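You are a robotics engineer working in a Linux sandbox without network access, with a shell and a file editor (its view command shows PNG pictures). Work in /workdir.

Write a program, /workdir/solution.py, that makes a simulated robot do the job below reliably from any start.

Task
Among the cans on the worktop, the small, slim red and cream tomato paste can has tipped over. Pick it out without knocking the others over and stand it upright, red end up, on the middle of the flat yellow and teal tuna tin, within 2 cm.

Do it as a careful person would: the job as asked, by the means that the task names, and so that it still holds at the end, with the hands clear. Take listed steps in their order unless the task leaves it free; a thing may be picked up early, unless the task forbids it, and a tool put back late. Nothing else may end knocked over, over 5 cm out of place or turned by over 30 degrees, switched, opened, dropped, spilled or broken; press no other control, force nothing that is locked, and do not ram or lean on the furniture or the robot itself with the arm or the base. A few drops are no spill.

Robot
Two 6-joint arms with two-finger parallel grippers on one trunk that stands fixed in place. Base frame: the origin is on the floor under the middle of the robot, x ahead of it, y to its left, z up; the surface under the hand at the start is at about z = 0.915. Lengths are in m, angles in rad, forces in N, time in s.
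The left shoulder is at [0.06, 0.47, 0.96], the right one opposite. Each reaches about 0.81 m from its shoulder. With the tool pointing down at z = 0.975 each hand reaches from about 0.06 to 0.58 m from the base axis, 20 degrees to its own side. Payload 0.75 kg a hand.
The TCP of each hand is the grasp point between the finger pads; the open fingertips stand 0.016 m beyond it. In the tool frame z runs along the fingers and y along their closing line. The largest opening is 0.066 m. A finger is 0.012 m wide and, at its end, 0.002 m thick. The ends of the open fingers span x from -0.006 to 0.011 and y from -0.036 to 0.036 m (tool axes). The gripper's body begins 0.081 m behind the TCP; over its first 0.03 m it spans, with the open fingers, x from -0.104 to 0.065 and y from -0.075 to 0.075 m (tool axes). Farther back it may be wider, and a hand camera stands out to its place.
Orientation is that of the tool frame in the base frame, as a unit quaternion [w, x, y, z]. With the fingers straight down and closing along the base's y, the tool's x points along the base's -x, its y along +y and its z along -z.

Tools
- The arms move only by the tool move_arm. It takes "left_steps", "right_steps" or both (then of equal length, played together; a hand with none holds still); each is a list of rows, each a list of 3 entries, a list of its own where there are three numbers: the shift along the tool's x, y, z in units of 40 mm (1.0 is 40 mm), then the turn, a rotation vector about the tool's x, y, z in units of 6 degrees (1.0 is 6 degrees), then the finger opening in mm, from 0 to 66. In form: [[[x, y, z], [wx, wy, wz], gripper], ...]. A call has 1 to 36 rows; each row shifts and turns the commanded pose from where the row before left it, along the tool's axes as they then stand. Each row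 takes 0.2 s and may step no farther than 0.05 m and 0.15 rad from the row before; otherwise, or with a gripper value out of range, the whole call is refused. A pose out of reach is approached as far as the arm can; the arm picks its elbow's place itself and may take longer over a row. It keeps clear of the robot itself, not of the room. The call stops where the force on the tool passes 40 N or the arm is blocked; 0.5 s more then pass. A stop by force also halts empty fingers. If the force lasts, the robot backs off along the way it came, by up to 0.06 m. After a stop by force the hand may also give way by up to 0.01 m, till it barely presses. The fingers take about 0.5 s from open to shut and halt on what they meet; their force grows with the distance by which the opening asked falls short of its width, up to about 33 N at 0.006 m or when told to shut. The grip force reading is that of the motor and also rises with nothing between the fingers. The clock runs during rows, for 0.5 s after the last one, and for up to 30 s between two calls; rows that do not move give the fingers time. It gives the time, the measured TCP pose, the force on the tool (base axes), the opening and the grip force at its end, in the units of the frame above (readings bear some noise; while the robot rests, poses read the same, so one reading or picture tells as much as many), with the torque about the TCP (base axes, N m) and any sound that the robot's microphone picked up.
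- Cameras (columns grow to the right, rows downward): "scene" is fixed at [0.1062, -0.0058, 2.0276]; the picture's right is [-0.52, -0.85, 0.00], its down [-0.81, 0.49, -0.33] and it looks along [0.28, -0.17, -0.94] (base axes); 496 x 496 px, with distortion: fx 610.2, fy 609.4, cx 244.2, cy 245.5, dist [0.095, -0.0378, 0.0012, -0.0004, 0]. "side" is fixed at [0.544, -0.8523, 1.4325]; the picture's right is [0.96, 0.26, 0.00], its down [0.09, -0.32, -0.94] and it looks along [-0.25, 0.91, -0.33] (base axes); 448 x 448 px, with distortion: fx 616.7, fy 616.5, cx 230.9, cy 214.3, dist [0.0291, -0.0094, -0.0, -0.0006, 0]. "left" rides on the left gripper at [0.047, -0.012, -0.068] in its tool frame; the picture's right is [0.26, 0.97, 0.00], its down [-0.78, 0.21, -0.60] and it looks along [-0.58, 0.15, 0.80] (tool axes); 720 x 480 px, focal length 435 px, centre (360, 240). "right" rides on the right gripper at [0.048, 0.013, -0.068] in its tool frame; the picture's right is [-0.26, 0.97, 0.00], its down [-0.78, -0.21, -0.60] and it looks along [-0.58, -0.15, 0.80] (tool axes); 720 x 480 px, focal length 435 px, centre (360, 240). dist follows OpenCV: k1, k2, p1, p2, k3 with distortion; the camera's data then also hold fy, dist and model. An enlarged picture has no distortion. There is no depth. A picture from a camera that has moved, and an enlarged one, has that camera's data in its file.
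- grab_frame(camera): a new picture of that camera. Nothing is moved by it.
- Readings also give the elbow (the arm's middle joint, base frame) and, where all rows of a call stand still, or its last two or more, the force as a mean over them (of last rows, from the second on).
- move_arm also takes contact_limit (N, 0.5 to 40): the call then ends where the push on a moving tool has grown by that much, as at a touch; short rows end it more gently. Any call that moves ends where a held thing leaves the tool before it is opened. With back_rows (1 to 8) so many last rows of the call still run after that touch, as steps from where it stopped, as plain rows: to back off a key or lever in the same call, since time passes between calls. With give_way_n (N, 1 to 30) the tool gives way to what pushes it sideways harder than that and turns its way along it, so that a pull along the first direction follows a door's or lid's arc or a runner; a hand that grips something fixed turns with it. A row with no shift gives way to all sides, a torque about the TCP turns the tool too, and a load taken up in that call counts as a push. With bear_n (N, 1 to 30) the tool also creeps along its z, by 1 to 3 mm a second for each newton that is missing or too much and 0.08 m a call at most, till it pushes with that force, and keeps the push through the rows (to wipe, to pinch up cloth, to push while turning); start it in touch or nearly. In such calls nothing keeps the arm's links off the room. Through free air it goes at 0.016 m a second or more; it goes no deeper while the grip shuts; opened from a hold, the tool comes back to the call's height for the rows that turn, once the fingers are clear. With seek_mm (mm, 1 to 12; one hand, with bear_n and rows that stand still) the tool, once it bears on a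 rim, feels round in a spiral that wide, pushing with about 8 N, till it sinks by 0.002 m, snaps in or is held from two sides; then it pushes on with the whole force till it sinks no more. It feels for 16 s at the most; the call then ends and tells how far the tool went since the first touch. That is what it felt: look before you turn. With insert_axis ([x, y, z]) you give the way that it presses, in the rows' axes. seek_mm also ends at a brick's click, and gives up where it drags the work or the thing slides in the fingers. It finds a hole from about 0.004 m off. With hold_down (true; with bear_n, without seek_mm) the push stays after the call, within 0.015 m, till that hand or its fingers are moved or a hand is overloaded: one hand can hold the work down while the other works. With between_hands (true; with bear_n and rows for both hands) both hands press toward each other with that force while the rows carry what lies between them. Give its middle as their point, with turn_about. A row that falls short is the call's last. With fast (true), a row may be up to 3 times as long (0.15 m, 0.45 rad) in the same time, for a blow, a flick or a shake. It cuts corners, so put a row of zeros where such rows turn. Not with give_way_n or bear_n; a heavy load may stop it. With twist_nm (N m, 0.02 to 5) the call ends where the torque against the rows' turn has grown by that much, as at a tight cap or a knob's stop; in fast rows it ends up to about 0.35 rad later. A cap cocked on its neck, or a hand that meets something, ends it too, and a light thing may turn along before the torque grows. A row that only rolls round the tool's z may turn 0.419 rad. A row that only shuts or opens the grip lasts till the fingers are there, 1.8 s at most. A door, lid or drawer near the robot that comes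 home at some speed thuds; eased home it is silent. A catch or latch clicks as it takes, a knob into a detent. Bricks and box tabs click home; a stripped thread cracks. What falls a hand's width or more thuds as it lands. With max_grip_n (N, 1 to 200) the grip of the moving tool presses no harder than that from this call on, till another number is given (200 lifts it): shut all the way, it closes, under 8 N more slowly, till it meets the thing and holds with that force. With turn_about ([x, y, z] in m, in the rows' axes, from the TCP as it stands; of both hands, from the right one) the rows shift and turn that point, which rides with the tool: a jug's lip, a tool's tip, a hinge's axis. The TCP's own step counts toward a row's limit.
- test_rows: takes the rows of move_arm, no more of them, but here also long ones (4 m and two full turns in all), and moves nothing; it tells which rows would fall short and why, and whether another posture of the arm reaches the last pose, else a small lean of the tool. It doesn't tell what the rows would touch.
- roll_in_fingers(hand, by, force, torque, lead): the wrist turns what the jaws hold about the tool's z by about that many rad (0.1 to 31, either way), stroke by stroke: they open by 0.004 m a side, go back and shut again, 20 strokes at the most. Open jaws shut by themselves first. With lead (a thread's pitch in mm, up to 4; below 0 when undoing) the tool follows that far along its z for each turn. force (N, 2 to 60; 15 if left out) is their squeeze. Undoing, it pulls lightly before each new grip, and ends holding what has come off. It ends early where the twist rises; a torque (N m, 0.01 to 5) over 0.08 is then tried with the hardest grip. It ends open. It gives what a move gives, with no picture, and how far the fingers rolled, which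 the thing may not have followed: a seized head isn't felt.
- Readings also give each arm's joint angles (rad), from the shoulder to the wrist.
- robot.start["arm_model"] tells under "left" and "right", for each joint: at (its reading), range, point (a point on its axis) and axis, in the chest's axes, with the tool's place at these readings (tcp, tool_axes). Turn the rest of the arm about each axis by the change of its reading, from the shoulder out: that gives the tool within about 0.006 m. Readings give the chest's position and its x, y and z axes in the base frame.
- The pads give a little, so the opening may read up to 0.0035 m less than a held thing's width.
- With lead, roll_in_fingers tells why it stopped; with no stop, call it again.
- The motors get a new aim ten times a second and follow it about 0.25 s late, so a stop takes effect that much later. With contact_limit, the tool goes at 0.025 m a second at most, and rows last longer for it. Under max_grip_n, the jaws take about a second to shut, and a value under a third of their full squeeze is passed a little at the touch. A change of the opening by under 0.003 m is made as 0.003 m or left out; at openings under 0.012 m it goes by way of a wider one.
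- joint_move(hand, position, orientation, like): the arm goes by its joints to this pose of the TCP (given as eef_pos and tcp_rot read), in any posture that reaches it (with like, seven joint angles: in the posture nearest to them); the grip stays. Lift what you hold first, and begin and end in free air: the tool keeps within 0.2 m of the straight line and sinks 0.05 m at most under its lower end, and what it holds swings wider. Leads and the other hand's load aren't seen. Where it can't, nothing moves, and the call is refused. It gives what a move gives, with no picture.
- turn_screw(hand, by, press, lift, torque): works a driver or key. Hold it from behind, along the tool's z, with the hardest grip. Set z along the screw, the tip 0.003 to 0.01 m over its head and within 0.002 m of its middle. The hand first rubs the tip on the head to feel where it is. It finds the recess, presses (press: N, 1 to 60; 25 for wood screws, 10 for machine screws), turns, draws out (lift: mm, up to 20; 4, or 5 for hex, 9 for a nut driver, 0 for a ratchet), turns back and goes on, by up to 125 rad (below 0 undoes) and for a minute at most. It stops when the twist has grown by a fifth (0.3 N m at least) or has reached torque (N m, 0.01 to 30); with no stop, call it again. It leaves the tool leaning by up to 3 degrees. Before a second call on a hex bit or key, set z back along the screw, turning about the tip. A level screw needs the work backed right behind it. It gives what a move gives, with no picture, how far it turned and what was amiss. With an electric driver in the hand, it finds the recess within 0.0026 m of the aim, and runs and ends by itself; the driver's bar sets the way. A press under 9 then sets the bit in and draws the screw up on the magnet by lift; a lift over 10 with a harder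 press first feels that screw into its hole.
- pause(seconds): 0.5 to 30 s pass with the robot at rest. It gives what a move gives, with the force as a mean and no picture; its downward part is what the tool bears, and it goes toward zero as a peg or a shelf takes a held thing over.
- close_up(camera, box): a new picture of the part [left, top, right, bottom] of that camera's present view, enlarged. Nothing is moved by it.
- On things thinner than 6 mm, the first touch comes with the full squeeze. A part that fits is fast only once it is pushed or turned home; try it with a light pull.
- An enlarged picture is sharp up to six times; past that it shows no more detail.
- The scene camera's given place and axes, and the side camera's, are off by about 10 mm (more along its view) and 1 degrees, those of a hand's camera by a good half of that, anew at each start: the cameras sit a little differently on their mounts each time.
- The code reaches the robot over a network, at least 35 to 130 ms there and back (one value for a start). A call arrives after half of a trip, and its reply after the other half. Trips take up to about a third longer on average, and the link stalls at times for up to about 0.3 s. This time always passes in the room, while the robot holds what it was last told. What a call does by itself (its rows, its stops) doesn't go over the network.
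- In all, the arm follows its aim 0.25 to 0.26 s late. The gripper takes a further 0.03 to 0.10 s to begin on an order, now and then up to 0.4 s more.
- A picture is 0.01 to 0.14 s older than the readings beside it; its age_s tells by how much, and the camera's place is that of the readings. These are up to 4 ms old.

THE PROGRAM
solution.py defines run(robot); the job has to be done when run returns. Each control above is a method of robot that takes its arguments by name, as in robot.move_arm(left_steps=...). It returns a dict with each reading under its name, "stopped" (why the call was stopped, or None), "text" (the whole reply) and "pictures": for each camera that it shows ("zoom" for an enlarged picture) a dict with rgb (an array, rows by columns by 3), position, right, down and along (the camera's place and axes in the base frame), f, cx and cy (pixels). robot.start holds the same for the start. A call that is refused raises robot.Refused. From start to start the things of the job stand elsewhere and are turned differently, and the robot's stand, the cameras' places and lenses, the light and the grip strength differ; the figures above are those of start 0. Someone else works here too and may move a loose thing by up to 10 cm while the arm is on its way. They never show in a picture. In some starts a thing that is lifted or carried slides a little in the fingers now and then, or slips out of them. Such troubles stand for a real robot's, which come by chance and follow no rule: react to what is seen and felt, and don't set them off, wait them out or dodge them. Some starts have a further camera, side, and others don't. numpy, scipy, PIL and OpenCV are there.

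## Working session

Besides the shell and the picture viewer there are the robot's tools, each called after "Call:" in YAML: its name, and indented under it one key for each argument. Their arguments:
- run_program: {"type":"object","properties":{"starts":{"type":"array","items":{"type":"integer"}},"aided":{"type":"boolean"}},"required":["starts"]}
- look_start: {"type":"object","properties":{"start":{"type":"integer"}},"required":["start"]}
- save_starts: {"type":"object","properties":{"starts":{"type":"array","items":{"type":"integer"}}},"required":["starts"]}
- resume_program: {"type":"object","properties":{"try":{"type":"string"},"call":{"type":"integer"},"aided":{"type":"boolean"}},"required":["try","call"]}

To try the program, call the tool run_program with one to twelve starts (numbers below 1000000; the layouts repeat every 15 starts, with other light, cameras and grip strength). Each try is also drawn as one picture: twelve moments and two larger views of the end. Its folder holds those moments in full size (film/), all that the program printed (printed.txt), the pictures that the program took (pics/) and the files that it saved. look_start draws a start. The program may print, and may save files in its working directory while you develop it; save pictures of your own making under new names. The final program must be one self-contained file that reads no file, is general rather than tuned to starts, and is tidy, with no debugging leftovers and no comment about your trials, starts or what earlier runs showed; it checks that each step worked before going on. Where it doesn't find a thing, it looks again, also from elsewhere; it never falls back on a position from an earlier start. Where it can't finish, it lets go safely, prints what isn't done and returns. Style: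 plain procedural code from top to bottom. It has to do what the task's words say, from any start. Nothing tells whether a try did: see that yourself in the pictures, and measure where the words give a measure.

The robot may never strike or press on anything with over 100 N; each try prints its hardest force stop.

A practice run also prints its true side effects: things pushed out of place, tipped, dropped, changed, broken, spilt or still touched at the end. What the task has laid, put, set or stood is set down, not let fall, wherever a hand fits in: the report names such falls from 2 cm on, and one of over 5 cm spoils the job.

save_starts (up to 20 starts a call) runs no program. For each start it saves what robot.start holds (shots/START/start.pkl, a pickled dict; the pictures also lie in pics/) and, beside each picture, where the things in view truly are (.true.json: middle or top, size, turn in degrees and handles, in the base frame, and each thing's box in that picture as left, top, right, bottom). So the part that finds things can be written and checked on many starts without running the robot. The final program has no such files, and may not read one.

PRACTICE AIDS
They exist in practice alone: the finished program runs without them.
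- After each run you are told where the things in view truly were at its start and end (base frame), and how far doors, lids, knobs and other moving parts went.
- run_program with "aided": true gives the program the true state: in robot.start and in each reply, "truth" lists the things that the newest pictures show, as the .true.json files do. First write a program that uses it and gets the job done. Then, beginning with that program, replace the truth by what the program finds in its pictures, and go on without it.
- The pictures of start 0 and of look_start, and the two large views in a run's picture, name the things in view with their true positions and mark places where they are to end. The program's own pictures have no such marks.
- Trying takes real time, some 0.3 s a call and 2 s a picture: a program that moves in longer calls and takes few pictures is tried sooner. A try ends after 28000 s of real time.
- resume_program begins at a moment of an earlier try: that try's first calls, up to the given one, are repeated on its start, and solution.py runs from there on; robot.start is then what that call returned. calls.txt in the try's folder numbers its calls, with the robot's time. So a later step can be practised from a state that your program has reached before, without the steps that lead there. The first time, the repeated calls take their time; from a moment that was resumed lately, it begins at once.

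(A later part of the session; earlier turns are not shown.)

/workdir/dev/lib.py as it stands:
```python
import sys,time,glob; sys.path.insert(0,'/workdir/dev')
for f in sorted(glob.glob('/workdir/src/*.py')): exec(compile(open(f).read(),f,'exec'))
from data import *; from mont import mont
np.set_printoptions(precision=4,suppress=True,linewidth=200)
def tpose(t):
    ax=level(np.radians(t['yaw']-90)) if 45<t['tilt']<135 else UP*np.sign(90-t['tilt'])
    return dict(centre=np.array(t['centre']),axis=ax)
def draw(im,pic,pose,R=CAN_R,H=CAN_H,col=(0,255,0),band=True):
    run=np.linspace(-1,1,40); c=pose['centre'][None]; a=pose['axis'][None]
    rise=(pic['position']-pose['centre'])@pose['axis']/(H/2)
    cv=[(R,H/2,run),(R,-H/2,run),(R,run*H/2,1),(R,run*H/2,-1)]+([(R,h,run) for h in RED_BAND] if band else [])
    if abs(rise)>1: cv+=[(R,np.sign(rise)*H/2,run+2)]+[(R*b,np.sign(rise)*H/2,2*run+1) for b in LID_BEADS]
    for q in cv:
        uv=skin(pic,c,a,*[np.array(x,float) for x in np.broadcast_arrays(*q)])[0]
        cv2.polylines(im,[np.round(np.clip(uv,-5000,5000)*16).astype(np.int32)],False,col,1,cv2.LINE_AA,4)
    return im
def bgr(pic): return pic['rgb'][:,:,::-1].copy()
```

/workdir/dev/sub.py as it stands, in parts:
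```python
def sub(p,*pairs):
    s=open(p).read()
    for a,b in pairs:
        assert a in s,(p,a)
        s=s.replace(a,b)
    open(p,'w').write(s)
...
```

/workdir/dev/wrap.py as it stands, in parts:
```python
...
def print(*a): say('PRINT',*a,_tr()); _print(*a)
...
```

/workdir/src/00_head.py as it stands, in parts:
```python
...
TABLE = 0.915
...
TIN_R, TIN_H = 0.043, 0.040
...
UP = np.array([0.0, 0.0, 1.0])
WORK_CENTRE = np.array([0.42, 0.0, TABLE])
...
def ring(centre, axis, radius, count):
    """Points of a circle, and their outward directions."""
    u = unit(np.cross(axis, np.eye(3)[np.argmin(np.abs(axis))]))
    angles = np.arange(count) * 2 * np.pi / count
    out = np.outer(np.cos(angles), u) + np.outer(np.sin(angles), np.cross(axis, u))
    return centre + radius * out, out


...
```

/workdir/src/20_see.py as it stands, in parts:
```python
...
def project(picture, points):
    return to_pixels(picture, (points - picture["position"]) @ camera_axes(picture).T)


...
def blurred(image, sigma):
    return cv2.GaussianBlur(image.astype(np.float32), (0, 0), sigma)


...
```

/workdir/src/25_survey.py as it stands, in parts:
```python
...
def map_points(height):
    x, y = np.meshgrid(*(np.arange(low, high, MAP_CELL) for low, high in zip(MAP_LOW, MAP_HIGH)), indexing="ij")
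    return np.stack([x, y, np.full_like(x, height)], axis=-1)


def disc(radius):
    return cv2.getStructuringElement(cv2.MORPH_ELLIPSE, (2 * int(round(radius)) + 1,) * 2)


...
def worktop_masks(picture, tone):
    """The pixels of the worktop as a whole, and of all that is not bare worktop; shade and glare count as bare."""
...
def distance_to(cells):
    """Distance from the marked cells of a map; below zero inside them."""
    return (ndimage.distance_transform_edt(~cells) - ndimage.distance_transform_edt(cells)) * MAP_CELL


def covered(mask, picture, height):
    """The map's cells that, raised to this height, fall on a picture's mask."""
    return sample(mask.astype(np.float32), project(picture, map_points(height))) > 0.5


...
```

```bash
cd /workdir && cat src/40_job.py
```

```text
# ---------------------------------------------------------------- the job

def hand_picture(robot, state, hand):
    return remounted(robot.grab_frame(camera=hand)["pictures"][hand], state[hand]["mount"])


def see_can(robot, state, hand, guess, aside, whole=False):
    """The can's pose as the hand's camera shows it near a guess; with all of it in view, which way round too."""
    for widen in (1.0, 1.4):
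        picture = hand_picture(robot, state, hand)
        can = fit_can_near(picture, guess, widen * aside, 0.06)
        if can and whole and wrong_way_round(picture, can, guess):
            state["red_end"] = -guess["axis"] if standing(guess) else UP
            raise Retry("the can is the other way round")
        if can and can["axis"] @ guess["axis"] > 0.85 and np.linalg.norm(can["centre"] - guess["centre"]) < 2.6 * aside:
            return can
    raise Retry("the can is not where it was")


def see_held(robot, state, hand):
    """Bring the can's pose in the fingers up to date, and tell how far it has slid there."""
    arm = state[hand]
    if not holding(arm):
        raise Retry("the can is not in the fingers")
    place, axes, held = arm["place"], arm["axes"], arm["held"]
    for drop in (0.0, 0.03):
        guess = dict(centre=place + axes @ held["centre"] - drop * UP, axis=axes @ held["axis"], pinch=axes[:, 1])
        can = fit_can_near(hand_picture(robot, state, hand), guess, 0.012, 0.1)
        if can:
            arm["held"] = dict(centre=(can["centre"] - place) @ axes, axis=can["axis"] @ axes)
            break
    return np.linalg.norm(arm["held"]["centre"] - held["centre"])


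def take_can(robot, state, move):
    """Close in on the can in steps, aiming anew from each, and grip it. Gives its pose as the arm reads it."""
    hand, entry, planned = move["hand"], move["entry"], grasp_pose(move["can"], move["grasp"])[1]
    can = see_can(robot, state, hand, move["can"], 0.022, whole=True)
    places, axes, _ = forward(hand, line(hand, entry["far"], entry["near"]))
    halfway = places[len(places) // 2] + can["centre"] - move["can"]["centre"]
    go_to(robot, state, hand, posture(hand, halfway, axes[len(axes) // 2]), 0.02)
    for share, aside, within in ((1.0, 0.009, 0.02), (0.6, 0.008, 0.002), (0.0, 0.005, 0.002)):
        can = see_can(robot, state, hand, can, aside)
        place, axes = grasp_pose(can, move["grasp"])
        go_to(robot, state, hand, posture(hand, place + share * entry["back"], axes, planned), within)
    state[hand]["held"] = move["held"]
    set_grip(robot, state, hand, SHUT)
    see_held(robot, state, hand)
    return can


def posture_for(state, hand, pose, height=0.0):
    """The posture, with nearly the pose's tool axes, in which the held can hangs this high over that pose."""
    held = state[hand]["held"]
    righted = Rotation.from_rotvec(np.cross(pose["tool"] @ held["axis"], pose["axis"])).as_matrix() @ pose["tool"]
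    return posture(hand, pose["centre"] + height * UP - righted @ held["centre"], righted, pose["tool"])


def carry_to(robot, state, hand, pose):
    follow(robot, state, hand, line(hand, state[hand]["joints"], posture_for(state, hand, pose), 0.005))


def lower_to_touch(robot, state, hand, depth):
    """Go down in small steps till the hand stops following, then ease off. False if nothing is met."""
    arm = state[hand]
    start, axes, aim, heights = arm["place"], arm["axes"], arm["joints"], []
    for sunk in np.arange(0.004, depth + 0.012, 0.004):
        before, aim = aim, posture(hand, start - sunk * UP, axes)
        follow(robot, state, hand, line(hand, before, aim))
        heights.append(arm["place"][2])
        behind = heights[-1] - (start[2] - sunk)
        if behind > 0.014 or (behind > 0.007 and len(heights) > 2 and heights[-3] - heights[-1] < 0.0015):
            send_rows(robot, state, hand, [[((behind - 0.002) * axes[2] / 0.04).tolist(), [0, 0, 0], arm["grip"]]])
            return True
    return False


def put_down(robot, state, hand, pose, leeway, back):
    """Set the held can down at a pose, where it has to meet its support within the leeway; open and step back."""
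    arm = state[hand]
    go_to(robot, state, hand, posture_for(state, hand, pose, HOVER))
    if not lower_to_touch(robot, state, hand, HOVER + leeway):
        raise Retry("nothing bears the can")
    set_grip(robot, state, hand, OPEN)
    go_to(robot, state, hand, posture(hand, arm["place"] + back, arm["axes"]), 0.008)


def stations(move, can, tool):
    """The can's poses on its way, as the arm will read them: lifted, halfway, over the goal and at the goal.

    The fixed cameras and the arm's readings disagree by about the same shift all along the way.
    """
    hand, (_, lifted, over, down) = move["hand"], move["across"]
    across, shift = line(hand, lifted, over), can["centre"] - move["can"]["centre"]
    places, tools, _ = forward(hand, [lifted, across[int(0.45 * len(across))], over, down])
    poses = [dict(centre=place + shift + axes @ move["held"]["centre"], axis=axes @ move["held"]["axis"], tool=axes)
             for place, axes in zip(places, tools)]
    poses[0]["tool"] = tool
    return [dict(pose, axis=can["axis"]) if pose["axis"] @ move["can"]["axis"] > 0.999 else pose for pose in poses]


def move_can(robot, state, world, move):
    """One pick-and-place. If the grip or the goal turns out not to be as it should, the can is put back."""
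    hand, arm = move["hand"], state[move["hand"]]
    state["can_trust"] = 0.0
    path = way_through_air(world, hand, arm["joints"], move["entry"]["far"], [move["can"]["centre"]])
    follow(robot, state, hand, path, 0.03)
    check_nothing_moved(robot, world)
    origin = dict(take_can(robot, state, move), tool=arm["axes"])
    *way, goal = stations(move, origin, arm["axes"])
    passed = []
    try:
        check_nothing_moved(robot, world)
        for station in way:
            carry_to(robot, state, hand, station)
            passed.append(station)
            slid = see_held(robot, state, hand)
            if slid > 0.012 and len(passed) == 1:
                raise Retry("the can has slid in the fingers")
            if slid > 0.005:
                carry_to(robot, state, hand, station)
        if move["goal"]["on_tin"]:
            check_tin_below(robot, world, dict(way[-1], centre=way[-1]["centre"] - goal["centre"] + move["goal"]["centre"]))
        put_down(robot, state, hand, goal, 0.014 if move["goal"]["on_tin"] else 0.03, move["leave"]["back"])
    except Retry:
        if holding(arm):
            for station in passed[::-1]:
                carry_to(robot, state, hand, station)
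                see_held(robot, state, hand)
            put_down(robot, state, hand, origin, 0.03, move["entry"]["back"])
        raise
    state.update(can_at=move["goal"]["centre"], red_end=UP)
    far, axes, _ = forward(hand, move["leave"]["far"])
    shift = origin["centre"] - move["can"]["centre"]
    follow(robot, state, hand, line(hand, arm["joints"], posture(hand, far[0] + shift, axes[0])))
    see_can(robot, state, hand, goal, 0.015, whole=True)
    state["can_trust"] = 0.35


def let_go(robot, state, hand):
    """Set down whatever is still between the shut fingers, and open them."""
    arm = state[hand]
    set_grip(robot, state, hand, SHUT)
    if arm["width"] > 0.01:
        centre, axis = (arm["axes"] @ arm["held"][part] for part in ("centre", "axis"))
        lower_to_touch(robot, state, hand, (arm["place"] + centre)[2] - half_height(axis) - TABLE + HOVER)
    set_grip(robot, state, hand, OPEN)


def park(robot, state, world):
    """Take the hands back to where they began, empty and open."""
    for hand in HANDS:
        arm = state[hand]
        if arm["grip"] == SHUT:
            let_go(robot, state, hand)
        if np.abs(arm["joints"] - arm["home"]).max() > 0.1:
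            path = swing(arm["joints"], arm["home"])
            if world:
                path = way_through_air(world, hand, arm["joints"], arm["home"], [state["can_at"], arm["place"]])
            follow(robot, state, hand, path, 0.03)


def off_centre(world):
    """How far the can stands from the tin's middle; infinite unless it stands on the tin, red end up."""
    can = world["can"]
    return np.linalg.norm(can["centre"][:2] - world["tin"][:2]) if can["on_tin"] and can["axis"][2] > 0.8 else np.inf


def run(robot):
    state = {hand: dict(sense=np.zeros(6), grip=OPEN) for hand in HANDS}
    state.update(can_at=np.full(3, np.inf), can_trust=0.0, tin_at=np.full(3, np.inf), red_end=UP, failed=[])
    take_readings(state, robot.start)
    for hand in HANDS:
        state[hand].update(home=state[hand]["joints"], mount=find_mount(robot.start["pictures"][hand], state[hand]))

    world = None
    for attempts_left in range(ATTEMPTS, -1, -1):
        try:
            park(robot, state, world)
            world = survey(robot, state)
            if off_centre(world) < (0.011 if attempts_left else 0.017):
                print(f"Done: the can stands on the tin, red end up, {off_centre(world) * 1000:.0f} mm off its middle.")
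                return
            if attempts_left:
                move = choose_move(world)
                state["failed"].append(move["grasp"])    # counts as failed until it has worked
                move_can(robot, state, world, move)
                state["failed"].clear()
        except (Retry, robot.Refused) as trouble:
            print(f"Starting over: {trouble}.")
    print("Not done: the can does not stand red end up on the middle of the tin.")
```

```bash
cd /workdir && cat runs/019_start30/out.txt | cut -c1-220; ls runs/019_start30 runs/019_start30/pics | head -120; cat dev/show.py dev/wrap.py
```

```text
   0.0 #1 can 1.54 [0.4714 0.0045 0.9606] [-1.    0.01  0.06] d [ 3  0 19]
   0.0 #2 tin 0.96 [ 0.4519 -0.1031  0.9371] [0.02 0.01 1.  ] d [ 0 -3  2]
   0.0 PRINT look scene 0.60 [0.471 0.004 0.961] 0.96 [ 0.452 -0.103  0.937]
   6.2 #4 can 1.73 [0.5003 0.0379 0.9109] [-1.   -0.01 -0.02] d [ 24 -26 -31]
   6.2 #5 tin 0.56 [0.5207 0.1046 0.8938] [-0.04  0.02  1.  ] d [ 21 -23 -41]
   6.2 #6 tin 0.77 [ 0.6354 -0.0076  0.9338] [-0.05 -0.06  1.  ] d [ 3  0 -1]
   6.2 #7 tin 0.42 [ 0.7493 -0.115   0.9224] [-0.02  0.02  1.  ] d [ 17 -19 -13]
   6.2 #8 tin 0.75 [ 0.4852 -0.063   0.8911] [-0.  0.  1.] d [ 25 -47 -44]
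   6.2 #9 tin 0.46 [ 0.7901 -0.1593  0.9245] [ 0. -0.  1.] d [ 14 -19 -11]
   6.2 #10 tin 0.46 [ 0.6457 -0.3583  0.9355] [-0.01 -0.02  1.  ] d [ 2 -2  0]
   6.2 PRINT look left 1.66 [0.5   0.038 0.911] 0.77 [ 0.635 -0.008  0.934]
  14.5 #12 can 1.54 [0.4714 0.0045 0.9606] [-1.    0.    0.06] d [ 3  0 19]
  14.5 #13 tin 0.96 [ 0.452  -0.1029  0.9378] [0.02 0.01 1.  ] d [ 0 -3  3]
  14.5 PRINT look scene 0.95 [0.471 0.004 0.961] 0.96 [ 0.452 -0.103  0.938]
  14.5 SURVEY [0.4683 0.0021 0.942 ] [-1.  0.  0.] tin [ 0.4519 -0.1033  0.955 ] off inf TRUE [0.48, 0.006, 0.942] tilt 90 tin [0.464, -0.099, 0.935]
  14.5 MOVE left al 0.008 dp 0.003 end 1 lean 32 from v10 to -1 goal [0.425  0.025  0.9575] lift [-0.0212  0.006   0.0545] 0.1s
  24.0 #15 near 2.18 [0.492  0.0049 0.9589] [-1.    0.03 -0.01] d [24  3 17]
  27.0 #16 near 2.33 [0.4934 0.0075 0.9423] [-1.    0.03 -0.09] d [  1   3 -17]
  29.6 #17 near 2.55 [0.4874 0.0042 0.9394] [-0.99  0.04 -0.09] d [-6 -3 -3]
  31.7 #18 near 2.72 [0.4849 0.0009 0.9411] [-1.    0.05 -0.08] d [-2 -3  2]
  36.9 #19 near 2.53 [ 0.4824 -0.      0.9413] [-1.    0.03 -0.08] d [-3  0 -1]
  36.9 held slid 3 [6. 0. 0.] 32 w 0.0515
  39.9 #21 near 2.50 [0.4628 0.0079 0.9727] [-1.    0.04 -0.07] d [-1  0  0]
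  39.9 held slid 1 [5. 0. 0.] 31 w 0.0515
  44.4 #22 near 2.55 [0.4535 0.0216 0.9934] [-0.46 -0.82  0.35] d [ 1 -1  0]
  44.4 held slid 1 [5. 1. 1.] 31 w 0.0515
  49.6 #23 near 2.27 [0.4418 0.0234 0.9878] [0.   0.01 1.  ] d [ 0 -1  0]
  49.6 held slid 1 [4. 0. 1.] 31 w 0.0515
  58.1 lower True [  0.   -0.3 -11.1] z [5, 2, 0, -2, -6, -10, -11, -11, -11] fz [2, 4, 5, 4, 6, 9, 2] sense [-1  1  1 -1 -1  1] [-1  1  1 -1 -1  1]
  63.7 #24 near 2.10 [0.4659 0.0254 0.9696] [-0.01 -0.02  1.  ] d [24  2 13]
  69.2 #26 can 1.09 [0.4303 0.034  0.9771] [0.02 0.02 1.  ] d [ 2  2 20]
  69.2 #27 tin 0.97 [ 0.4519 -0.1031  0.9367] [0.02 0.01 1.  ] d [ 0 -3  2]
  69.2 PRINT look scene 0.60 [0.43  0.034 0.977] 1.12 [ 0.452 -0.103  0.937]
  75.1 #29 can 1.30 [0.4559 0.0665 0.9296] [-0.04 -0.04  1.  ] d [ 16 -25 -28]
  75.1 #30 can 0.68 [0.4231 0.078  0.9734] [0.76 0.65 0.08] d [-25  30  31]
  75.1 #31 can 0.79 [0.4593 0.0615 0.927 ] [-0.44  0.9  -0.03] d [ 11 -19 -15]
  75.1 #32 can 0.67 [0.4568 0.1651 0.9655] [ 0.03  0.02 -1.  ] d [-3  5  8]
  75.1 #33 can 0.58 [ 0.5307 -0.1247  0.9804] [-0.01 -0.03  1.  ] d [-13  23  23]
  75.1 #34 can 0.51 [ 0.5237 -0.452   0.952 ] [-0.01 -0.05  1.  ] d [  8 -20  -6]
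  75.1 #35 can 0.31 [ 0.7252 -0.0783  0.9648] [0.01 0.   1.  ] d [-11  10   7]
  75.1 #36 can 0.38 [ 0.6435 -0.0239  0.9715] [ 0.01 -0.02 -1.  ] d [-17  16  14]
  75.1 #37 can 0.40 [ 0.7727 -0.0425  0.9697] [-0.03 -0.02 -1.  ] d [-19   9  12]
  75.1 #38 tin 0.54 [0.5188 0.1034 0.8926] [-0.03  0.03  1.  ] d [ 23 -25 -42]
  75.1 #39 tin 0.45 [ 0.7466 -0.1119  0.9221] [-0.02  0.02  1.  ] d [ 19 -20 -13]
  75.1 #40 tin 0.76 [ 0.6365 -0.0093  0.9307] [-0.05 -0.06  1.  ] d [ 8 -5 -4]
  75.1 #41 tin 0.82 [ 0.4846 -0.0642  0.8898] [-0.   -0.01  1.  ] d [ 25 -52 -45]
  75.1 #42 tin 0.44 [ 0.7967 -0.1676  0.916 ] [ 0.   -0.02  1.  ] d [ 25 -32 -19]
  75.1 #43 tin 0.61 [ 0.6622 -0.0379  0.9447] [-0.02 -0.01  1.  ] d [-10  14  10]
  75.1 PRINT look left 1.25 [0.456 0.067 0.93 ] 0.76 [ 0.636 -0.009  0.931]
  90.0 #45 can 1.08 [0.4296 0.0338 0.9735] [0.01 0.02 1.  ] d [ 2  2 16]
  90.0 #46 tin 0.97 [ 0.4518 -0.1032  0.9361] [0.02 0.01 1.  ] d [ 0 -3  1]
  90.0 PRINT look scene 0.95 [0.43  0.034 0.974] 1.12 [ 0.452 -0.103  0.936]
  90.0 SURVEY [0.4264 0.0322 0.9575] [0. 0. 1.] tin [ 0.4521 -0.1033  0.955 ] off inf TRUE [0.438, 0.035, 0.957] tilt 0 tin [0.464, -0.099, 0.935]
  90.0 MOVE right al 0.008 dp 0.003 end 1.0 lean 45 from 19 to 19 goal [ 0.4521 -0.1033  0.9975] lift [-0.0268 -0.0092  0.068 ] 0.0s
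  97.4 #48 near 2.32 [0.4304 0.0374 0.9546] [-0.03 -0.01  1.  ] d [ 4  5 -3]
 100.5 #49 near 2.12 [0.3719 0.0552 0.9542] [-0.   -0.01  1.  ] d [-58  18   0]
 100.5 #50 near NONE
 100.5 PRINT Starting over: the can is not where it was. TRUE [0.376, 0.058, 0.957] tilt 0 tin [0.464, -0.099, 0.935]
 107.3 #52 can 1.07 [0.2339 0.3553 0.9381] [ 0.95  0.   -0.31] d [-50   3  -4]
 107.3 #53 can 1.06 [0.37   0.0575 0.9765] [ 0.02 -0.    1.  ] d [ 2  2 19]
 107.3 #54 can 0.60 [0.4266 0.148  1.0198] [ 0.01 -0.01  1.  ] d [19 -4 62]
 107.3 #55 can 1.11 [0.2334 0.322  0.9371] [ 0.95 -0.01 -0.31] d [-47   6  -5]
 107.3 #56 can 0.66 [0.5633 0.0131 1.03  ] [0.01 0.   1.  ] d [-1 13 73]
 107.3 #57 can 0.32 [ 0.6018 -0.3721  0.9455] [-0.    0.01  1.  ] d [ 14  -4 -12]
 107.3 #58 can 0.60 [0.5746 0.1381 0.9379] [ 0.01 -0.    1.  ] d [  3  -2 -20]
 107.3 #59 can 0.48 [ 0.5855 -0.1287  0.9428] [-0.   -0.03 -1.  ] d [ -3  -1 -15]
 107.3 #60 can 0.45 [ 0.5458 -0.2521  0.9744] [-0.  0. -1.] d [ 2  8 17]
 107.3 #61 tin 0.96 [ 0.4518 -0.1033  0.9361] [0.02 0.01 1.  ] d [ 0 -3  1]
 107.3 PRINT look scene 0.60 [0.233 0.322 0.937] 1.11 [ 0.452 -0.103  0.936]
 118.9 #63 can 1.30 [0.3951 0.0907 0.9327] [-0.04 -0.04  1.  ] d [  7 -17 -25]
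 118.9 #64 can 0.81 [0.4131 0.1011 0.9388] [-0.8  -0.6  -0.07] d [ 5 -7 -3]
 118.9 #65 can 0.64 [0.4597 0.1584 0.9594] [ 0.01 -0.02 -1.  ] d [0 2 2]
 118.9 #66 can 0.88 [0.3626 0.114  0.95  ] [0.88 0.46 0.1 ] d [-1  6  8]
 118.9 #67 can 0.58 [ 0.5312 -0.1263  0.9807] [-0.01 -0.03  1.  ] d [-13  22  23]
 118.9 #68 can 0.59 [0.418  0.0475 0.9697] [-0.    0.01 -1.  ] d [-14  12  12]
 118.9 #69 can 0.53 [ 0.5783 -0.0346  0.9827] [ 0.02  0.01 -1.  ] d [-30  41  25]
 118.9 #70 can 0.41 [ 0.7805 -0.0494  0.9638] [0.03 0.03 1.  ] d [-12   3   6]
 118.9 #71 can 0.31 [ 0.7251 -0.0758  0.9669] [ 0.01 -0.01  1.  ] d [-15  16   9]
 118.9 #72 tin 0.73 [ 0.6369 -0.0086  0.9326] [-0.04 -0.05  1.  ] d [ 5 -1 -2]
 118.9 #73 tin 0.41 [ 0.7435 -0.1065  0.9275] [-0.01  0.01  1.  ] d [ 12 -11  -8]
 118.9 #74 tin 0.53 [0.519  0.1067 0.8963] [-0.02  0.01  1.  ] d [ 19 -21 -39]
 118.9 #75 tin 0.78 [ 0.4812 -0.0546  0.8972] [0.01 0.   1.  ] d [ 25 -39 -38]
 118.9 #76 tin 0.45 [ 0.7915 -0.159   0.9241] [-0.01 -0.    1.  ] d [ 15 -19 -11]
 118.9 #77 tin 0.59 [ 0.6631 -0.0373  0.9466] [-0.01 -0.    1.  ] d [-9 15 12]
 118.9 PRINT look left 1.27 [0.395 0.091 0.933] 0.73 [ 0.637 -0.009  0.933]
 133.8 #79 can 1.06 [0.3688 0.0572 0.9712] [0.02 0.   1.  ] d [ 5  1 14]
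 133.8 #80 tin 0.96 [ 0.4515 -0.1036  0.9349] [0.02 0.   1.  ] d [ 0 -4  0]
 133.8 PRINT look scene 0.95 [0.369 0.057 0.971] 1.11 [ 0.452 -0.104  0.935]
 133.8 SURVEY [0.3651 0.0562 0.9575] [0. 0. 1.] tin [ 0.452  -0.1035  0.955 ] off inf TRUE [0.377, 0.059, 0.957] tilt 0 tin [0.464, -0.099, 0.935]
 133.8 MOVE right al 0.008 dp 0.003 end 1.0 lean 45 from 25 to 25 goal [ 0.452  -0.1035  0.9975] lift [-0.0257 -0.0119  0.068 ] 0.0s
 141.2 #82 near 2.65 [0.3676 0.0601 0.9556] [-0.03 -0.02  1.  ] d [ 2  4 -2]
 144.0 #83 near 2.68 [0.3733 0.0572 0.9531] [-0.03 -0.    1.  ] d [ 6 -3 -3]
 146.2 #84 near 2.88 [0.3755 0.0545 0.9535] [-0.01  0.01  1.  ] d [ 2 -3  0]
 149.1 #85 near 2.76 [0.3764 0.0547 0.9544] [-0.03 -0.    1.  ] d [1 0 1]
 153.5 #86 near 3.09 [0.3761 0.0551 0.9549] [0.02 0.01 1.  ] d [-2 -1  0]
 153.5 held slid 2 [ 9. -0.  2.] 42 w 0.0524
 166.6 lower True [ -0.9  -0.2 -23.4] z [-23, -11, 0, -4, -4, -6, -7, -9, -13, -17, -20, -22, -23, -23] fz [-11, 3, 3, 4, 4, 5, 5, 5, 5, 5, 7, -3] sense [ 1 -1 -1 -1  1  1] [ 1  1  1 -1 -1  1]
 170.8 PRINT Starting over: something on the worktop has been moved. TRUE [0.375, 0.06, 0.957] tilt 0 tin [0.464, -0.099, 0.935]
 176.0 #89 can 1.05 [0.2356 0.3519 0.9431] [ 0.95  0.01 -0.32] d [-48   0   1]
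 176.0 #90 can 1.06 [0.3662 0.0581 0.9655] [0.01 0.03 1.  ] d [2 2 8]
 176.0 #91 can 0.58 [0.4271 0.1473 1.0221] [-0.01 -0.   -1.  ] d [19 -5 65]
 176.0 #92 can 0.75 [0.2431 0.3206 0.9526] [ 0.98 -0.1  -0.19] d [-37   5  11]
 176.0 #93 can 0.27 [ 0.5896 -0.3506  0.9814] [-0.01  0.01 -1.  ] d [ 2 17 24]
 176.0 #94 can 0.66 [0.5629 0.0124 1.0245] [-0.01 -0.01 -1.  ] d [-1 12 67]
 176.0 #95 can 0.60 [0.575  0.1384 0.9376] [-0.   -0.01  1.  ] d [  3  -2 -20]
 176.0 #96 can 0.48 [ 0.5855 -0.1285  0.943 ] [-0.   -0.03 -1.  ] d [ -3  -1 -15]
 176.0 #97 can 0.44 [ 0.5463 -0.2496  0.9809] [ 0. -0.  1.] d [ 2 10 23]
 176.0 #98 tin 0.97 [ 0.4516 -0.1035  0.9352] [0.03 0.01 1.  ] d [ 0 -4  0]
 176.0 PRINT look scene 0.60 [0.366 0.058 0.966] 1.12 [ 0.452 -0.104  0.935]
 187.2 #100 can 1.29 [0.3936 0.0916 0.9321] [-0.04 -0.03  1.  ] d [ 10 -16 -25]
 187.2 #101 can 0.80 [0.4084 0.1053 0.9446] [-0.8  -0.6  -0.06] d [ 0 -3  3]
 187.2 #102 can 0.66 [0.46   0.1585 0.9578] [ 0.02  0.   -1.  ] d [0 3 0]
 187.2 #103 can 0.84 [0.363  0.1138 0.9462] [0.89 0.45 0.1 ] d [3 2 4]
 187.2 #104 can 0.56 [ 0.5319 -0.1266  0.9798] [-0.01 -0.02  1.  ] d [-12  21  22]
 187.2 #105 can 0.59 [0.4217 0.0422 0.9653] [-0.01  0.02 -1.  ] d [-6  6  8]
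 187.2 #106 can 0.37 [ 0.644  -0.0235  0.9723] [ 0.01 -0.01 -1.  ] d [-16  16  15]
 187.2 #107 can 0.40 [ 0.7673 -0.0381  0.9729] [0.02 0.03 1.  ] d [-25  14  15]
 187.2 #108 can 0.53 [ 0.5778 -0.0334  0.9829] [ 0.02  0.01 -1.  ] d [-26  39  25]
 187.2 #109 tin 0.69 [ 0.6384 -0.0102  0.9306] [-0.04 -0.05  1.  ] d [10 -6 -4]
 187.2 #110 tin 0.44 [ 0.7455 -0.111   0.9242] [-0.02  0.02  1.  ] d [ 17 -19 -11]
 187.2 #111 tin 0.75 [ 0.4818 -0.0554  0.8957] [0. 0. 1.] d [ 26 -39 -39]
 187.2 #112 tin 0.52 [0.52   0.1048 0.8927] [-0.03  0.01  1.  ] d [ 20 -23 -42]
 187.2 #113 tin 0.46 [ 0.7924 -0.1609  0.922 ] [ 0. -0.  1.] d [ 16 -21 -13]
 187.2 #114 tin 0.61 [ 0.6622 -0.0372  0.946 ] [-0.02 -0.02  1.  ] d [-10  15  11]
 187.2 PRINT look left 1.26 [0.394 0.092 0.932] 0.69 [ 0.638 -0.01   0.931]
 201.2 #116 can 1.05 [0.3666 0.0582 0.9673] [0.01 0.03 1.  ] d [ 3  2 10]
 201.2 #117 tin 0.97 [ 0.4518 -0.1033  0.9362] [0.02 0.01 1.  ] d [ 0 -3  1]
 201.2 PRINT look scene 0.95 [0.367 0.058 0.967] 1.12 [ 0.452 -0.103  0.936]
 201.2 SURVEY [0.364  0.0575 0.9575] [0. 0. 1.] tin [ 0.4521 -0.1033  0.955 ] off inf TRUE [0.375, 0.06, 0.957] tilt 0 tin [0.464, -0.099, 0.935]
 201.2 MOVE right al 0.008 dp 0.003 end 1.0 lean 45 from 25 to 25 goal [ 0.4521 -0.1033  0.9975] lift [-0.0256 -0.012   0.068 ] 0.0s
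 208.8 #119 near 2.63 [0.3661 0.0614 0.9559] [-0.04 -0.01  1.  ] d [ 2  4 -2]
 211.6 #120 near 2.67 [0.372  0.0591 0.9532] [-0.02 -0.01  1.  ] d [ 6 -2 -3]
 213.9 #121 near 2.79 [0.3748 0.0564 0.954 ] [-0.03  0.    1.  ] d [ 3 -3  1]
 216.7 #122 near 2.78 [0.3752 0.0558 0.9541] [-0.02  0.    1.  ] d [ 0 -1  0]
 220.3 #123 near 3.08 [0.3749 0.0564 0.955 ] [0.02 0.01 1.  ] d [-1 -1  2]
 220.3 held slid 2 [ 7. -1.  2.] 43 w 0.0528
 223.2 #125 near 3.06 [0.3479 0.0438 1.0125] [-0.02  0.03  1.  ] d [0 0 0]
 223.2 held slid 0 [ 7. -0.  1.] 43 w 0.0528
 226.1 #126 near 3.05 [ 0.4036 -0.0265  1.0236] [-0.01 -0.    1.  ] d [0 0 0]
 226.1 held slid 0 [ 7. -1.  2.] 43 w 0.0528
 229.0 #127 near 3.10 [ 0.4641 -0.1041  1.0213] [-0.02 -0.01  1.  ] d [0 0 0]
 229.0 held slid 0 [ 7. -0.  1.] 43 w 0.0528
 240.4 lower True [  0.1  -0.3 -24.7] z [3, 1, 0, 0, -4, -7, -11, -15, -18, -22, -23, -24, -25, -25] fz [-2, 4, 6, 6, 5, 6, 5, 7, 7, 8, 11, -2] sense [ 1 -1  1 -1  1  1] [ 1  1  1 -1 -1  1]
 246.3 #129 near 2.54 [ 0.4557 -0.0968  0.998 ] [-0.03 -0.03  1.  ] d [-8  8  4]
 250.2 #131 can 1.11 [ 0.4529 -0.1019  1.0029] [0.02 0.03 1.  ] d [ 9 10 45]
 250.2 #132 tin 0.95 [ 0.4498 -0.105   0.9228] [0.03 0.05 1.  ] d [ -2  -1 -12]
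 250.2 PRINT look scene 0.60 [ 0.453 -0.102  1.003] 1.10 [ 0.45  -0.105  0.923]
 255.7 #134 can 1.33 [ 0.4817 -0.0697  0.9575] [-0.03 -0.06  1.  ] d [2 2 0]
 255.7 #135 can 0.62 [0.459  0.1588 0.9598] [-0.   -0.01 -1.  ] d [-1  3  2]
 255.7 #136 can 0.69 [ 0.4666 -0.0379  0.9791] [-0.38  0.92 -0.11] d [-9 26 37]
 255.7 #137 can 0.87 [ 0.4484 -0.0481  0.9727] [0.87 0.49 0.07] d [-20  48  31]
 255.7 #138 can 0.52 [ 0.5787 -0.0339  0.9841] [-0.01  0.01 -1.  ] d [-29  42  27]
 255.7 #139 can 0.39 [ 0.6533 -0.0332  0.9658] [ 0.  0. -1.] d [-11   7   8]
 255.7 #140 can 0.39 [ 0.7773 -0.0475  0.9668] [0.02 0.02 1.  ] d [-19   9   9]
 255.7 #141 can 0.34 [ 0.7249 -0.0774  0.9672] [0.01 0.   1.  ] d [-15  15  10]
 255.7 #142 can 0.55 [ 0.5287 -0.1213  0.9839] [ 0.02  0.04 -1.  ] d [-19  67  26]
 255.7 #143 tin 0.75 [ 0.6377 -0.0084  0.9329] [-0.05 -0.06  1.  ] d [ 6  0 -2]
 255.7 #144 tin 0.55 [0.5218 0.1061 0.894 ] [-0.03  0.01  1.  ] d [ 22 -22 -41]
 255.7 #145 tin 0.45 [ 0.7535 -0.1144  0.9207] [-0.02 -0.02  1.  ] d [ 22 -18 -14]
 255.7 #146 tin 0.70 [ 0.4852 -0.0624  0.8916] [0.01 0.02 1.  ] d [ 29 -42 -43]
 255.7 #147 tin 0.48 [ 0.7811 -0.1493  0.9322] [-0.   -0.01  1.  ] d [ 5 -9 -3]
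 255.7 #148 tin 0.47 [ 0.6412 -0.3723  0.9307] [ 0.02 -0.02  1.  ] d [ 1 -8 -4]
 255.7 PRINT look left 1.33 [ 0.482 -0.07   0.958] 0.75 [ 0.638 -0.008  0.933]
 269.2 #150 can 1.11 [ 0.4527 -0.1019  1.0023] [0.02 0.03 1.  ] d [-15 -10  45]
 269.2 #151 tin 0.95 [ 0.4494 -0.1054  0.9202] [0.03 0.05 1.  ] d [ -3  -1 -15]
 269.2 PRINT look scene 0.95 [ 0.453 -0.102  1.002] 1.10 [ 0.449 -0.105  0.92 ]
 269.2 SURVEY [ 0.4518 -0.103   0.9975] [0. 0. 1.] tin [ 0.4526 -0.101   0.955 ] off 0.0021800746222208536 TRUE [0.464, -0.1, 0.997] tilt 0 tin [0.464, -0.099, 0.935]
 269.2 PRINT Done: the can stands on the tin, red end up, 2 mm off its middle. TRUE [0.464, -0.1, 0.997] tilt 0 tin [0.464, -0.099, 0.935]
runs/019_start30:
calls.txt
film
film.png
log.pkl
out.txt
pics
printed.txt
solution.py

runs/019_start30/pics:
000_left.json
000_left.png
000_right.json
000_right.png
000_scene.json
000_scene.png
000_side.json
000_side.png
001_zoom.json
001_zoom.png
002_zoom.json
002_zoom.png
003_zoom.json
003_zoom.png
006_left.json
006_left.png
007_zoom.json
007_zoom.png
008_zoom.json
008_zoom.png
009_zoom.json
009_zoom.png
010_zoom.json
010_zoom.png
011_zoom.json
011_zoom.png
012_zoom.json
012_zoom.png
013_zoom.json
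013_zoom.png
016_zoom.json
016_zoom.png
017_zoom.json
017_zoom.png
018_zoom.json
018_zoom.png
022_zoom.json
022_zoom.png
023_left.json
023_left.png
025_left.json
025_left.png
028_left.json
028_left.png
030_left.json
030_left.png
036_left.json
036_left.png
037_zoom.json
037_zoom.png
040_left.json
040_left.png
042_left.json
042_left.png
045_left.json
045_left.png
060_left.json
060_left.png
063_zoom.json
063_zoom.png
064_zoom.json
064_zoom.png
065_zoom.json
065_zoom.png
068_left.json
068_left.png
069_zoom.json
069_zoom.png
070_zoom.json
070_zoom.png
071_zoom.json
071_zoom.png
072_zoom.json
072_zoom.png
073_zoom.json
073_zoom.png
074_zoom.json
074_zoom.png
076_zoom.json
076_zoom.png
077_zoom.json
077_zoom.png
078_zoom.json
078_zoom.png
079_zoom.json
079_zoom.png
080_zoom.json
080_zoom.png
081_zoom.json
081_zoom.png
082_zoom.json
082_zoom.png
084_zoom.json
084_zoom.png
085_zoom.json
085_zoom.png
087_zoom.json
087_zoom.png
088_zoom.json
088_zoom.png
090_zoom.json
090_zoom.png
093_zoom.json
093_zoom.png
094_right.json
094_right.png
096_right.json
096_right.png
097_right.json
exec(open('/workdir/dev/lib.py').read())
import pickle
d=sys.argv[1]; L=pickle.load(open(f'/workdir/runs/{d}/log.pkl','rb')); ims=[];lab=[]
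for i in map(int,sys.argv[2].split(',')):
    e=L[i]; im=bgr(e['pic'])
    for f in e['fits']:
        cam=dict(f['cam'])
        if f['pose'] is None: draw(im,cam,f['guess'],col=(0,0,255))
        elif f['kind']=='tin': draw(im,cam,f['pose'],TIN_R,TIN_H,band=False)
        else: draw(im,cam,f['pose'])
    if len(sys.argv)>3 and e['tag']=='scene' and not e['fits']:
        top,th=worktop_masks(e['pic'],worktop_tone(L[0]['pic']))
        for m,c in((top,(255,0,0)),(th,(0,255,0))): cv2.drawContours(im,cv2.findContours(m,cv2.RETR_LIST,cv2.CHAIN_APPROX_NONE)[0],-1,c,1)
    if im.shape[0]!=im.shape[1]: im=cv2.copyMakeBorder(im,0,im.shape[1]-im.shape[0],0,0,cv2.BORDER_CONSTANT)
    ims.append(im); lab.append(f"#{i} {e['t']:.1f}")
mont(ims,min(4,len(ims)),490,'pics/m.png',lab)


# ======== dev logging
import pickle as _pk, time as _tm
np.set_printoptions(precision=4,suppress=True,linewidth=200)
_MV=[]; _LOG=[]; _OUT=[]; _T={}; _now=[0.0]
def say(*a): _OUT.append('%6.1f '%_now[0]+' '.join(str(x) for x in a))
class _Proxy:
    def __init__(s,r): s.r=r; s.start=r.start; s.Refused=r.Refused; _T.update({t['name']:t for t in r.start.get('truth',[])})
    def __getattr__(s,n):
        def call(**k):
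            r=getattr(s.r,n)(**k)
            if 'time' in r: _now[0]=r['time']
            if n=='move_arm':
                h='left' if 'left_steps' in k else 'right'; _MV.append((np.array(r[h+'_eef_pos']),np.array(r[h+'_contact_force']),np.array(r[h+'_joint angles']),len(k[h+'_steps'])))
            _T.update({t['name']:t for t in r.get('truth',None) or []})
            if r.get('stopped'): say('STOP',r['stopped'])
            for p in (r.get('pictures') or {}).values(): _LOG.append(dict(tag=k.get('camera'),pic=p,truth={n:_T.get(n) for n in('tomato paste can','tuna can')},fits=[],t=_now[0]))
            return r
        return call
def _tr():
    c=_T.get('tomato paste can'); return '' if not c else f"TRUE {c['centre']} tilt {c['tilt']} tin {_T['tuna can']['centre']}"
def _spy(name,show):
    f=globals()[name]
    def g(*a,**k):
        t0=_tm.process_time(); r=f(*a,**k); show(r,_tm.process_time()-t0,*a,**k); return r
    globals()[name]=g
def _fit(kind):
    def show(r,dt,pic,guess,*a,**k):
        if r is None:
            _LOG[-1]['fits'].append(dict(kind=kind,pose=None,guess=guess,args=a,cam={n:v for n,v in pic.items() if n!='rgb'})); return say(f"#{len(_LOG)-1}",kind,'NONE')
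        _LOG[-1]['fits'].append(dict(kind=kind,pose=r,guess=guess,args=a,cam={n:v for n,v in pic.items() if n!='rgb'}))
        say(f"#{len(_LOG)-1}",kind,'%.2f'%r['score'],r['centre'],r['axis'].round(2),'d',((r['centre']-guess['centre'])*1000).round().astype(int))
    return show
for _n,_k in (('fit_can','can'),('fit_tin','tin'),('fit_can_near','near')): _spy(_n,_fit(_k))
def _move(m,dt,world):
    P=forward(m['hand'],m['across'])[0]; ang=lambda v: int(round(np.degrees(np.arctan2(v[1],v[0])))) if abs(v[2])<0.5 else 'v%.0f'%np.degrees(np.arccos(-v[2]))
    say(f"MOVE {m['hand']} al {m['grasp']['along']} dp {m['grasp']['deep']} end {m['grasp']['end']} lean {np.degrees(m['grasp']['lean']):.0f} from {ang(m['grasp']['toward'])} to {ang(m['release']['toward'])} goal {m['goal']['centre']} lift {P[1]-P[0]} {dt:.1f}s")
_spy('choose_move',_move)
def _sv(w,dt,*a): say('SURVEY',w['can']['centre'],w['can']['axis'].round(2),'tin',w['tin'],'off',off_centre(w),_tr()); _LOG[-1]['world']={k:(v.astype(np.float16) if k.startswith('to_') else v) for k,v in w.items()}
_spy('survey',_sv)
_spy('see_held',lambda r,dt,robot,state,h: say('held slid %.0f'%(r*1000),(state[h]['held']['centre']*1000).round(),'%.0f'%np.degrees(np.arctan2(-state[h]['held']['axis'][2],-state[h]['held']['axis'][0])),'w',state[h]['width']))
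_z=[0]
_lt=lower_to_touch
def lower_to_touch(robot,state,h,depth):
    p=state[h]['place']; n=len(_MV); s=state[h]['sense'].copy(); r=_lt(robot,state,h,depth)
    say('lower',r,((state[h]['place']-p)*1000).round(1),'z',[int(round((m[0][2]-p[2])*1000)) for m in _MV[n-3:]],'fz',[int(round(m[1][2])) for m in _MV[n-1:]],'sense',s.astype(int),state[h]['sense'].astype(int)); return r
_print=print
def print(*a): say('PRINT',*a,_tr()); _print(*a)
_run=run
def run(robot):
    try: _run(_Proxy(robot))
    finally: _pk.dump(_LOG,open('log.pkl','wb')); open('out.txt','w').write('\n'.join(_OUT)+'\n')
```

```bash
cd /workdir && python3 dev/show.py 019_start30 78,81,87,124 m && cat dev/lib.py
```

```text
import sys,time,glob; sys.path.insert(0,'/workdir/dev')
for f in sorted(glob.glob('/workdir/src/*.py')): exec(compile(open(f).read(),f,'exec'))
from data import *; from mont import mont
np.set_printoptions(precision=4,suppress=True,linewidth=200)
def tpose(t):
    ax=level(np.radians(t['yaw']-90)) if 45<t['tilt']<135 else UP*np.sign(90-t['tilt'])
    return dict(centre=np.array(t['centre']),axis=ax)
def draw(im,pic,pose,R=CAN_R,H=CAN_H,col=(0,255,0),band=True):
    run=np.linspace(-1,1,40); c=pose['centre'][None]; a=pose['axis'][None]
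    rise=(pic['position']-pose['centre'])@pose['axis']/(H/2)
    cv=[(R,H/2,run),(R,-H/2,run),(R,run*H/2,1),(R,run*H/2,-1)]+([(R,h,run) for h in RED_BAND] if band else [])
    if abs(rise)>1: cv+=[(R,np.sign(rise)*H/2,run+2)]+[(R*b,np.sign(rise)*H/2,2*run+1) for b in LID_BEADS]
    for q in cv:
        uv=skin(pic,c,a,*[np.array(x,float) for x in np.broadcast_arrays(*q)])[0]
        cv2.polylines(im,[np.round(np.clip(uv,-5000,5000)*16).astype(np.int32)],False,col,1,cv2.LINE_AA,4)
    return im
def bgr(pic): return pic['rgb'][:,:,::-1].copy()
```

View /workdir/pics/m.png

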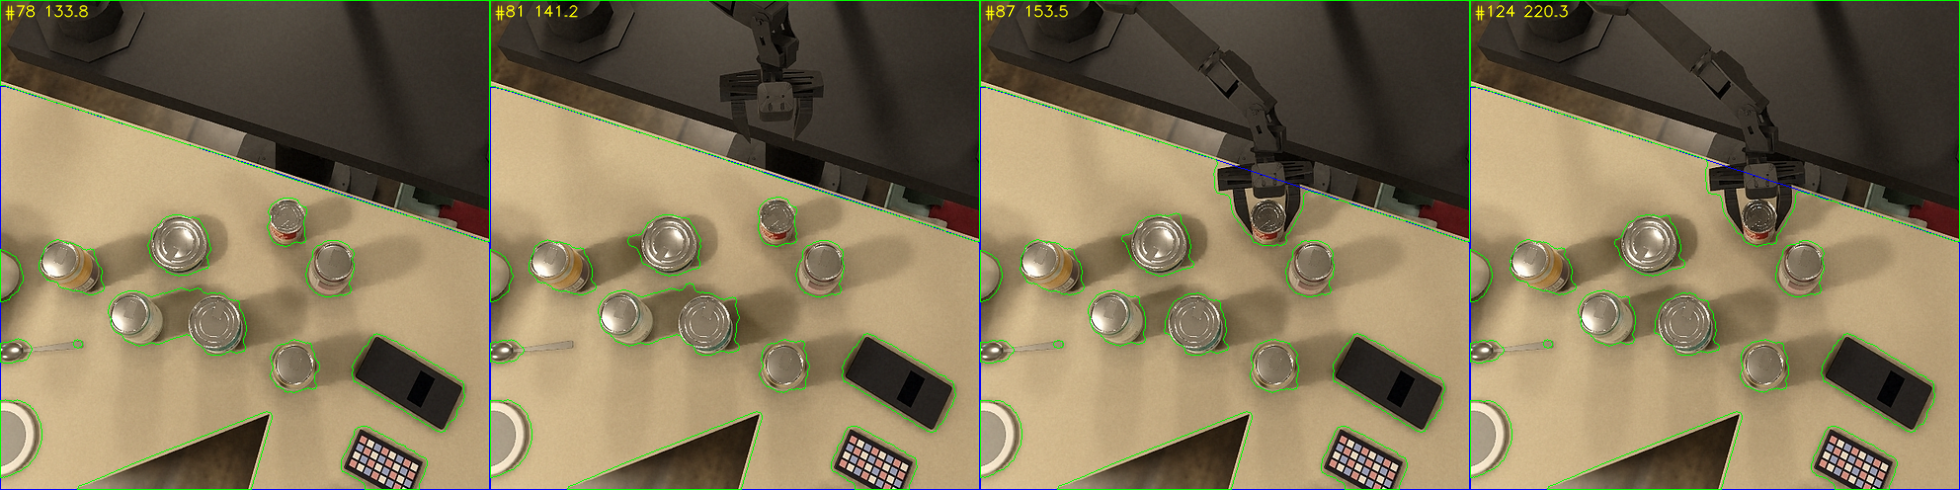

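```bash
cd /workdir && cat > dev/t_vac.py <<'EOF'
exec(open('/workdir/dev/lib.py').read())
import pickle
cells=map_points(TABLE)[...,:2]
def depth(m): return -distance_to(m).min()*1000 if m.any() else 0
rng=np.random.default_rng(0)
fal=[];tru=[]
for f in sorted(glob.glob('/workdir/runs/01[2-9]_*/log.pkl')):
    L=pickle.load(open(f,'rb')); w=None; last=None
    for i,e in enumerate(L):
        p=e['pic']
        if e['tag']=='scene' and not e['fits'] and (i==0 or abs(p['f']-L[0]['pic']['f'])<1):
            nxt=L[i+1] if i+1<len(L) else None
            is_survey = nxt is not None and nxt['tag']=='scene' and nxt['fits']
            if is_survey: last=p; w=None
            elif w is not None:
                taken=(w['to_tall']<-0.008)|(np.linalg.norm(cells-w['tin'][:2],axis=-1)<TIN_R-0.008)
                taken&=np.linalg.norm(cells-WORK_CENTRE[:2],axis=-1)<0.33
                def test(p):
                    bare=1-worktop_masks(p,w['tone'])[1]
                    ch=blurred(np.abs(blurred(p['rgb'],1)-blurred(last['rgb'],1)).max(axis=2),3)
                    return [depth(taken&covered(bare*(ch>t),p,TABLE+TIN_H)) for t in(-1,8,12,16,22)]
                r=test(p); fal.append(r)
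                if r[0]>4: print(f.split('/')[3],i,np.round(r))
                # paint the tin out
                if rng.random()<0.5:
                    c=w['tin']-UP*TIN_H/2
                    pts=np.vstack([ring(c+s*UP*TIN_H/2,UP,TIN_R+0.004,24)[0] for s in(-1,1)])
                    m=cv2.fillConvexPoly(np.zeros(p['rgb'].shape[:2],np.uint8),cv2.convexHull(project(p,pts).astype(np.int32)),1)
                    dark=cv2.dilate((np.abs(p['rgb'].astype(int)-last['rgb']).max(axis=2)>50).astype(np.uint8),disc(2))
                    if (m&dark).sum()<0.1*m.sum():
                        rgb=p['rgb'].copy(); rgb[m>0]=np.clip(w['tone']*0.92+rng.normal(0,2,(m.sum(),3)),0,255)
                        r=test(dict(p,rgb=rgb)); tru.append(r)
        if 'world' in e: w={k:(v.astype(float) if k.startswith('to_') else v) for k,v in e['world'].items()}
fal=np.array(fal);tru=np.array(tru)
print(len(fal),'false max',fal.max(0).round(),(fal>9).sum(0)); print(len(tru),'true min',tru.min(0).round(),np.percentile(tru,10,axis=0).round(),(tru>9).sum(0))
EOF
python3 dev/t_vac.py
```

```text
Traceback (most recent call last):
  File "/workdir/dev/t_vac.py", line 22, in <module>
    r=test(p); fal.append(r)
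  File "/workdir/dev/t_vac.py", line 20, in test
    ch=blurred(np.abs(blurred(p['rgb'],1)-blurred(last['rgb'],1)).max(axis=2),3)
                                                  ~~~~^^^^^^^
TypeError: 'NoneType' object is not subscriptable
```

```bash
cd /workdir && sed -i "s/elif w is not None:/elif w is not None and last is not None:/" dev/t_vac.py && python3 dev/t_vac.py; ls -d runs/01[2-9]_* | wc -l
```

```text
019_start30 87 [18.  0.  0.  0.  0.]
239 false max [18.  0.  0.  0.  0.] [1 0 0 0 0]
89 true min [34. 34. 34. 34. 16.] [34. 34. 34. 34. 21.] [89 89 89 89 89]
28
```

```bash
cd /workdir && cp -r src src_bak3 && python3 - <<'EOF'
exec(open('dev/sub.py').read())
print(open('dev/sub.py').read())
EOF
```

```text
def sub(p,*pairs):
    s=open(p).read()
    for a,b in pairs:
        assert a in s,(p,a)
        s=s.replace(a,b)
    open(p,'w').write(s)
def between(p,a,b,new):
    s=open(p).read(); i=s.index(a); j=s.index(b,i) if b else len(s)
    open(p,'w').write(s[:i]+new+s[j:])
```

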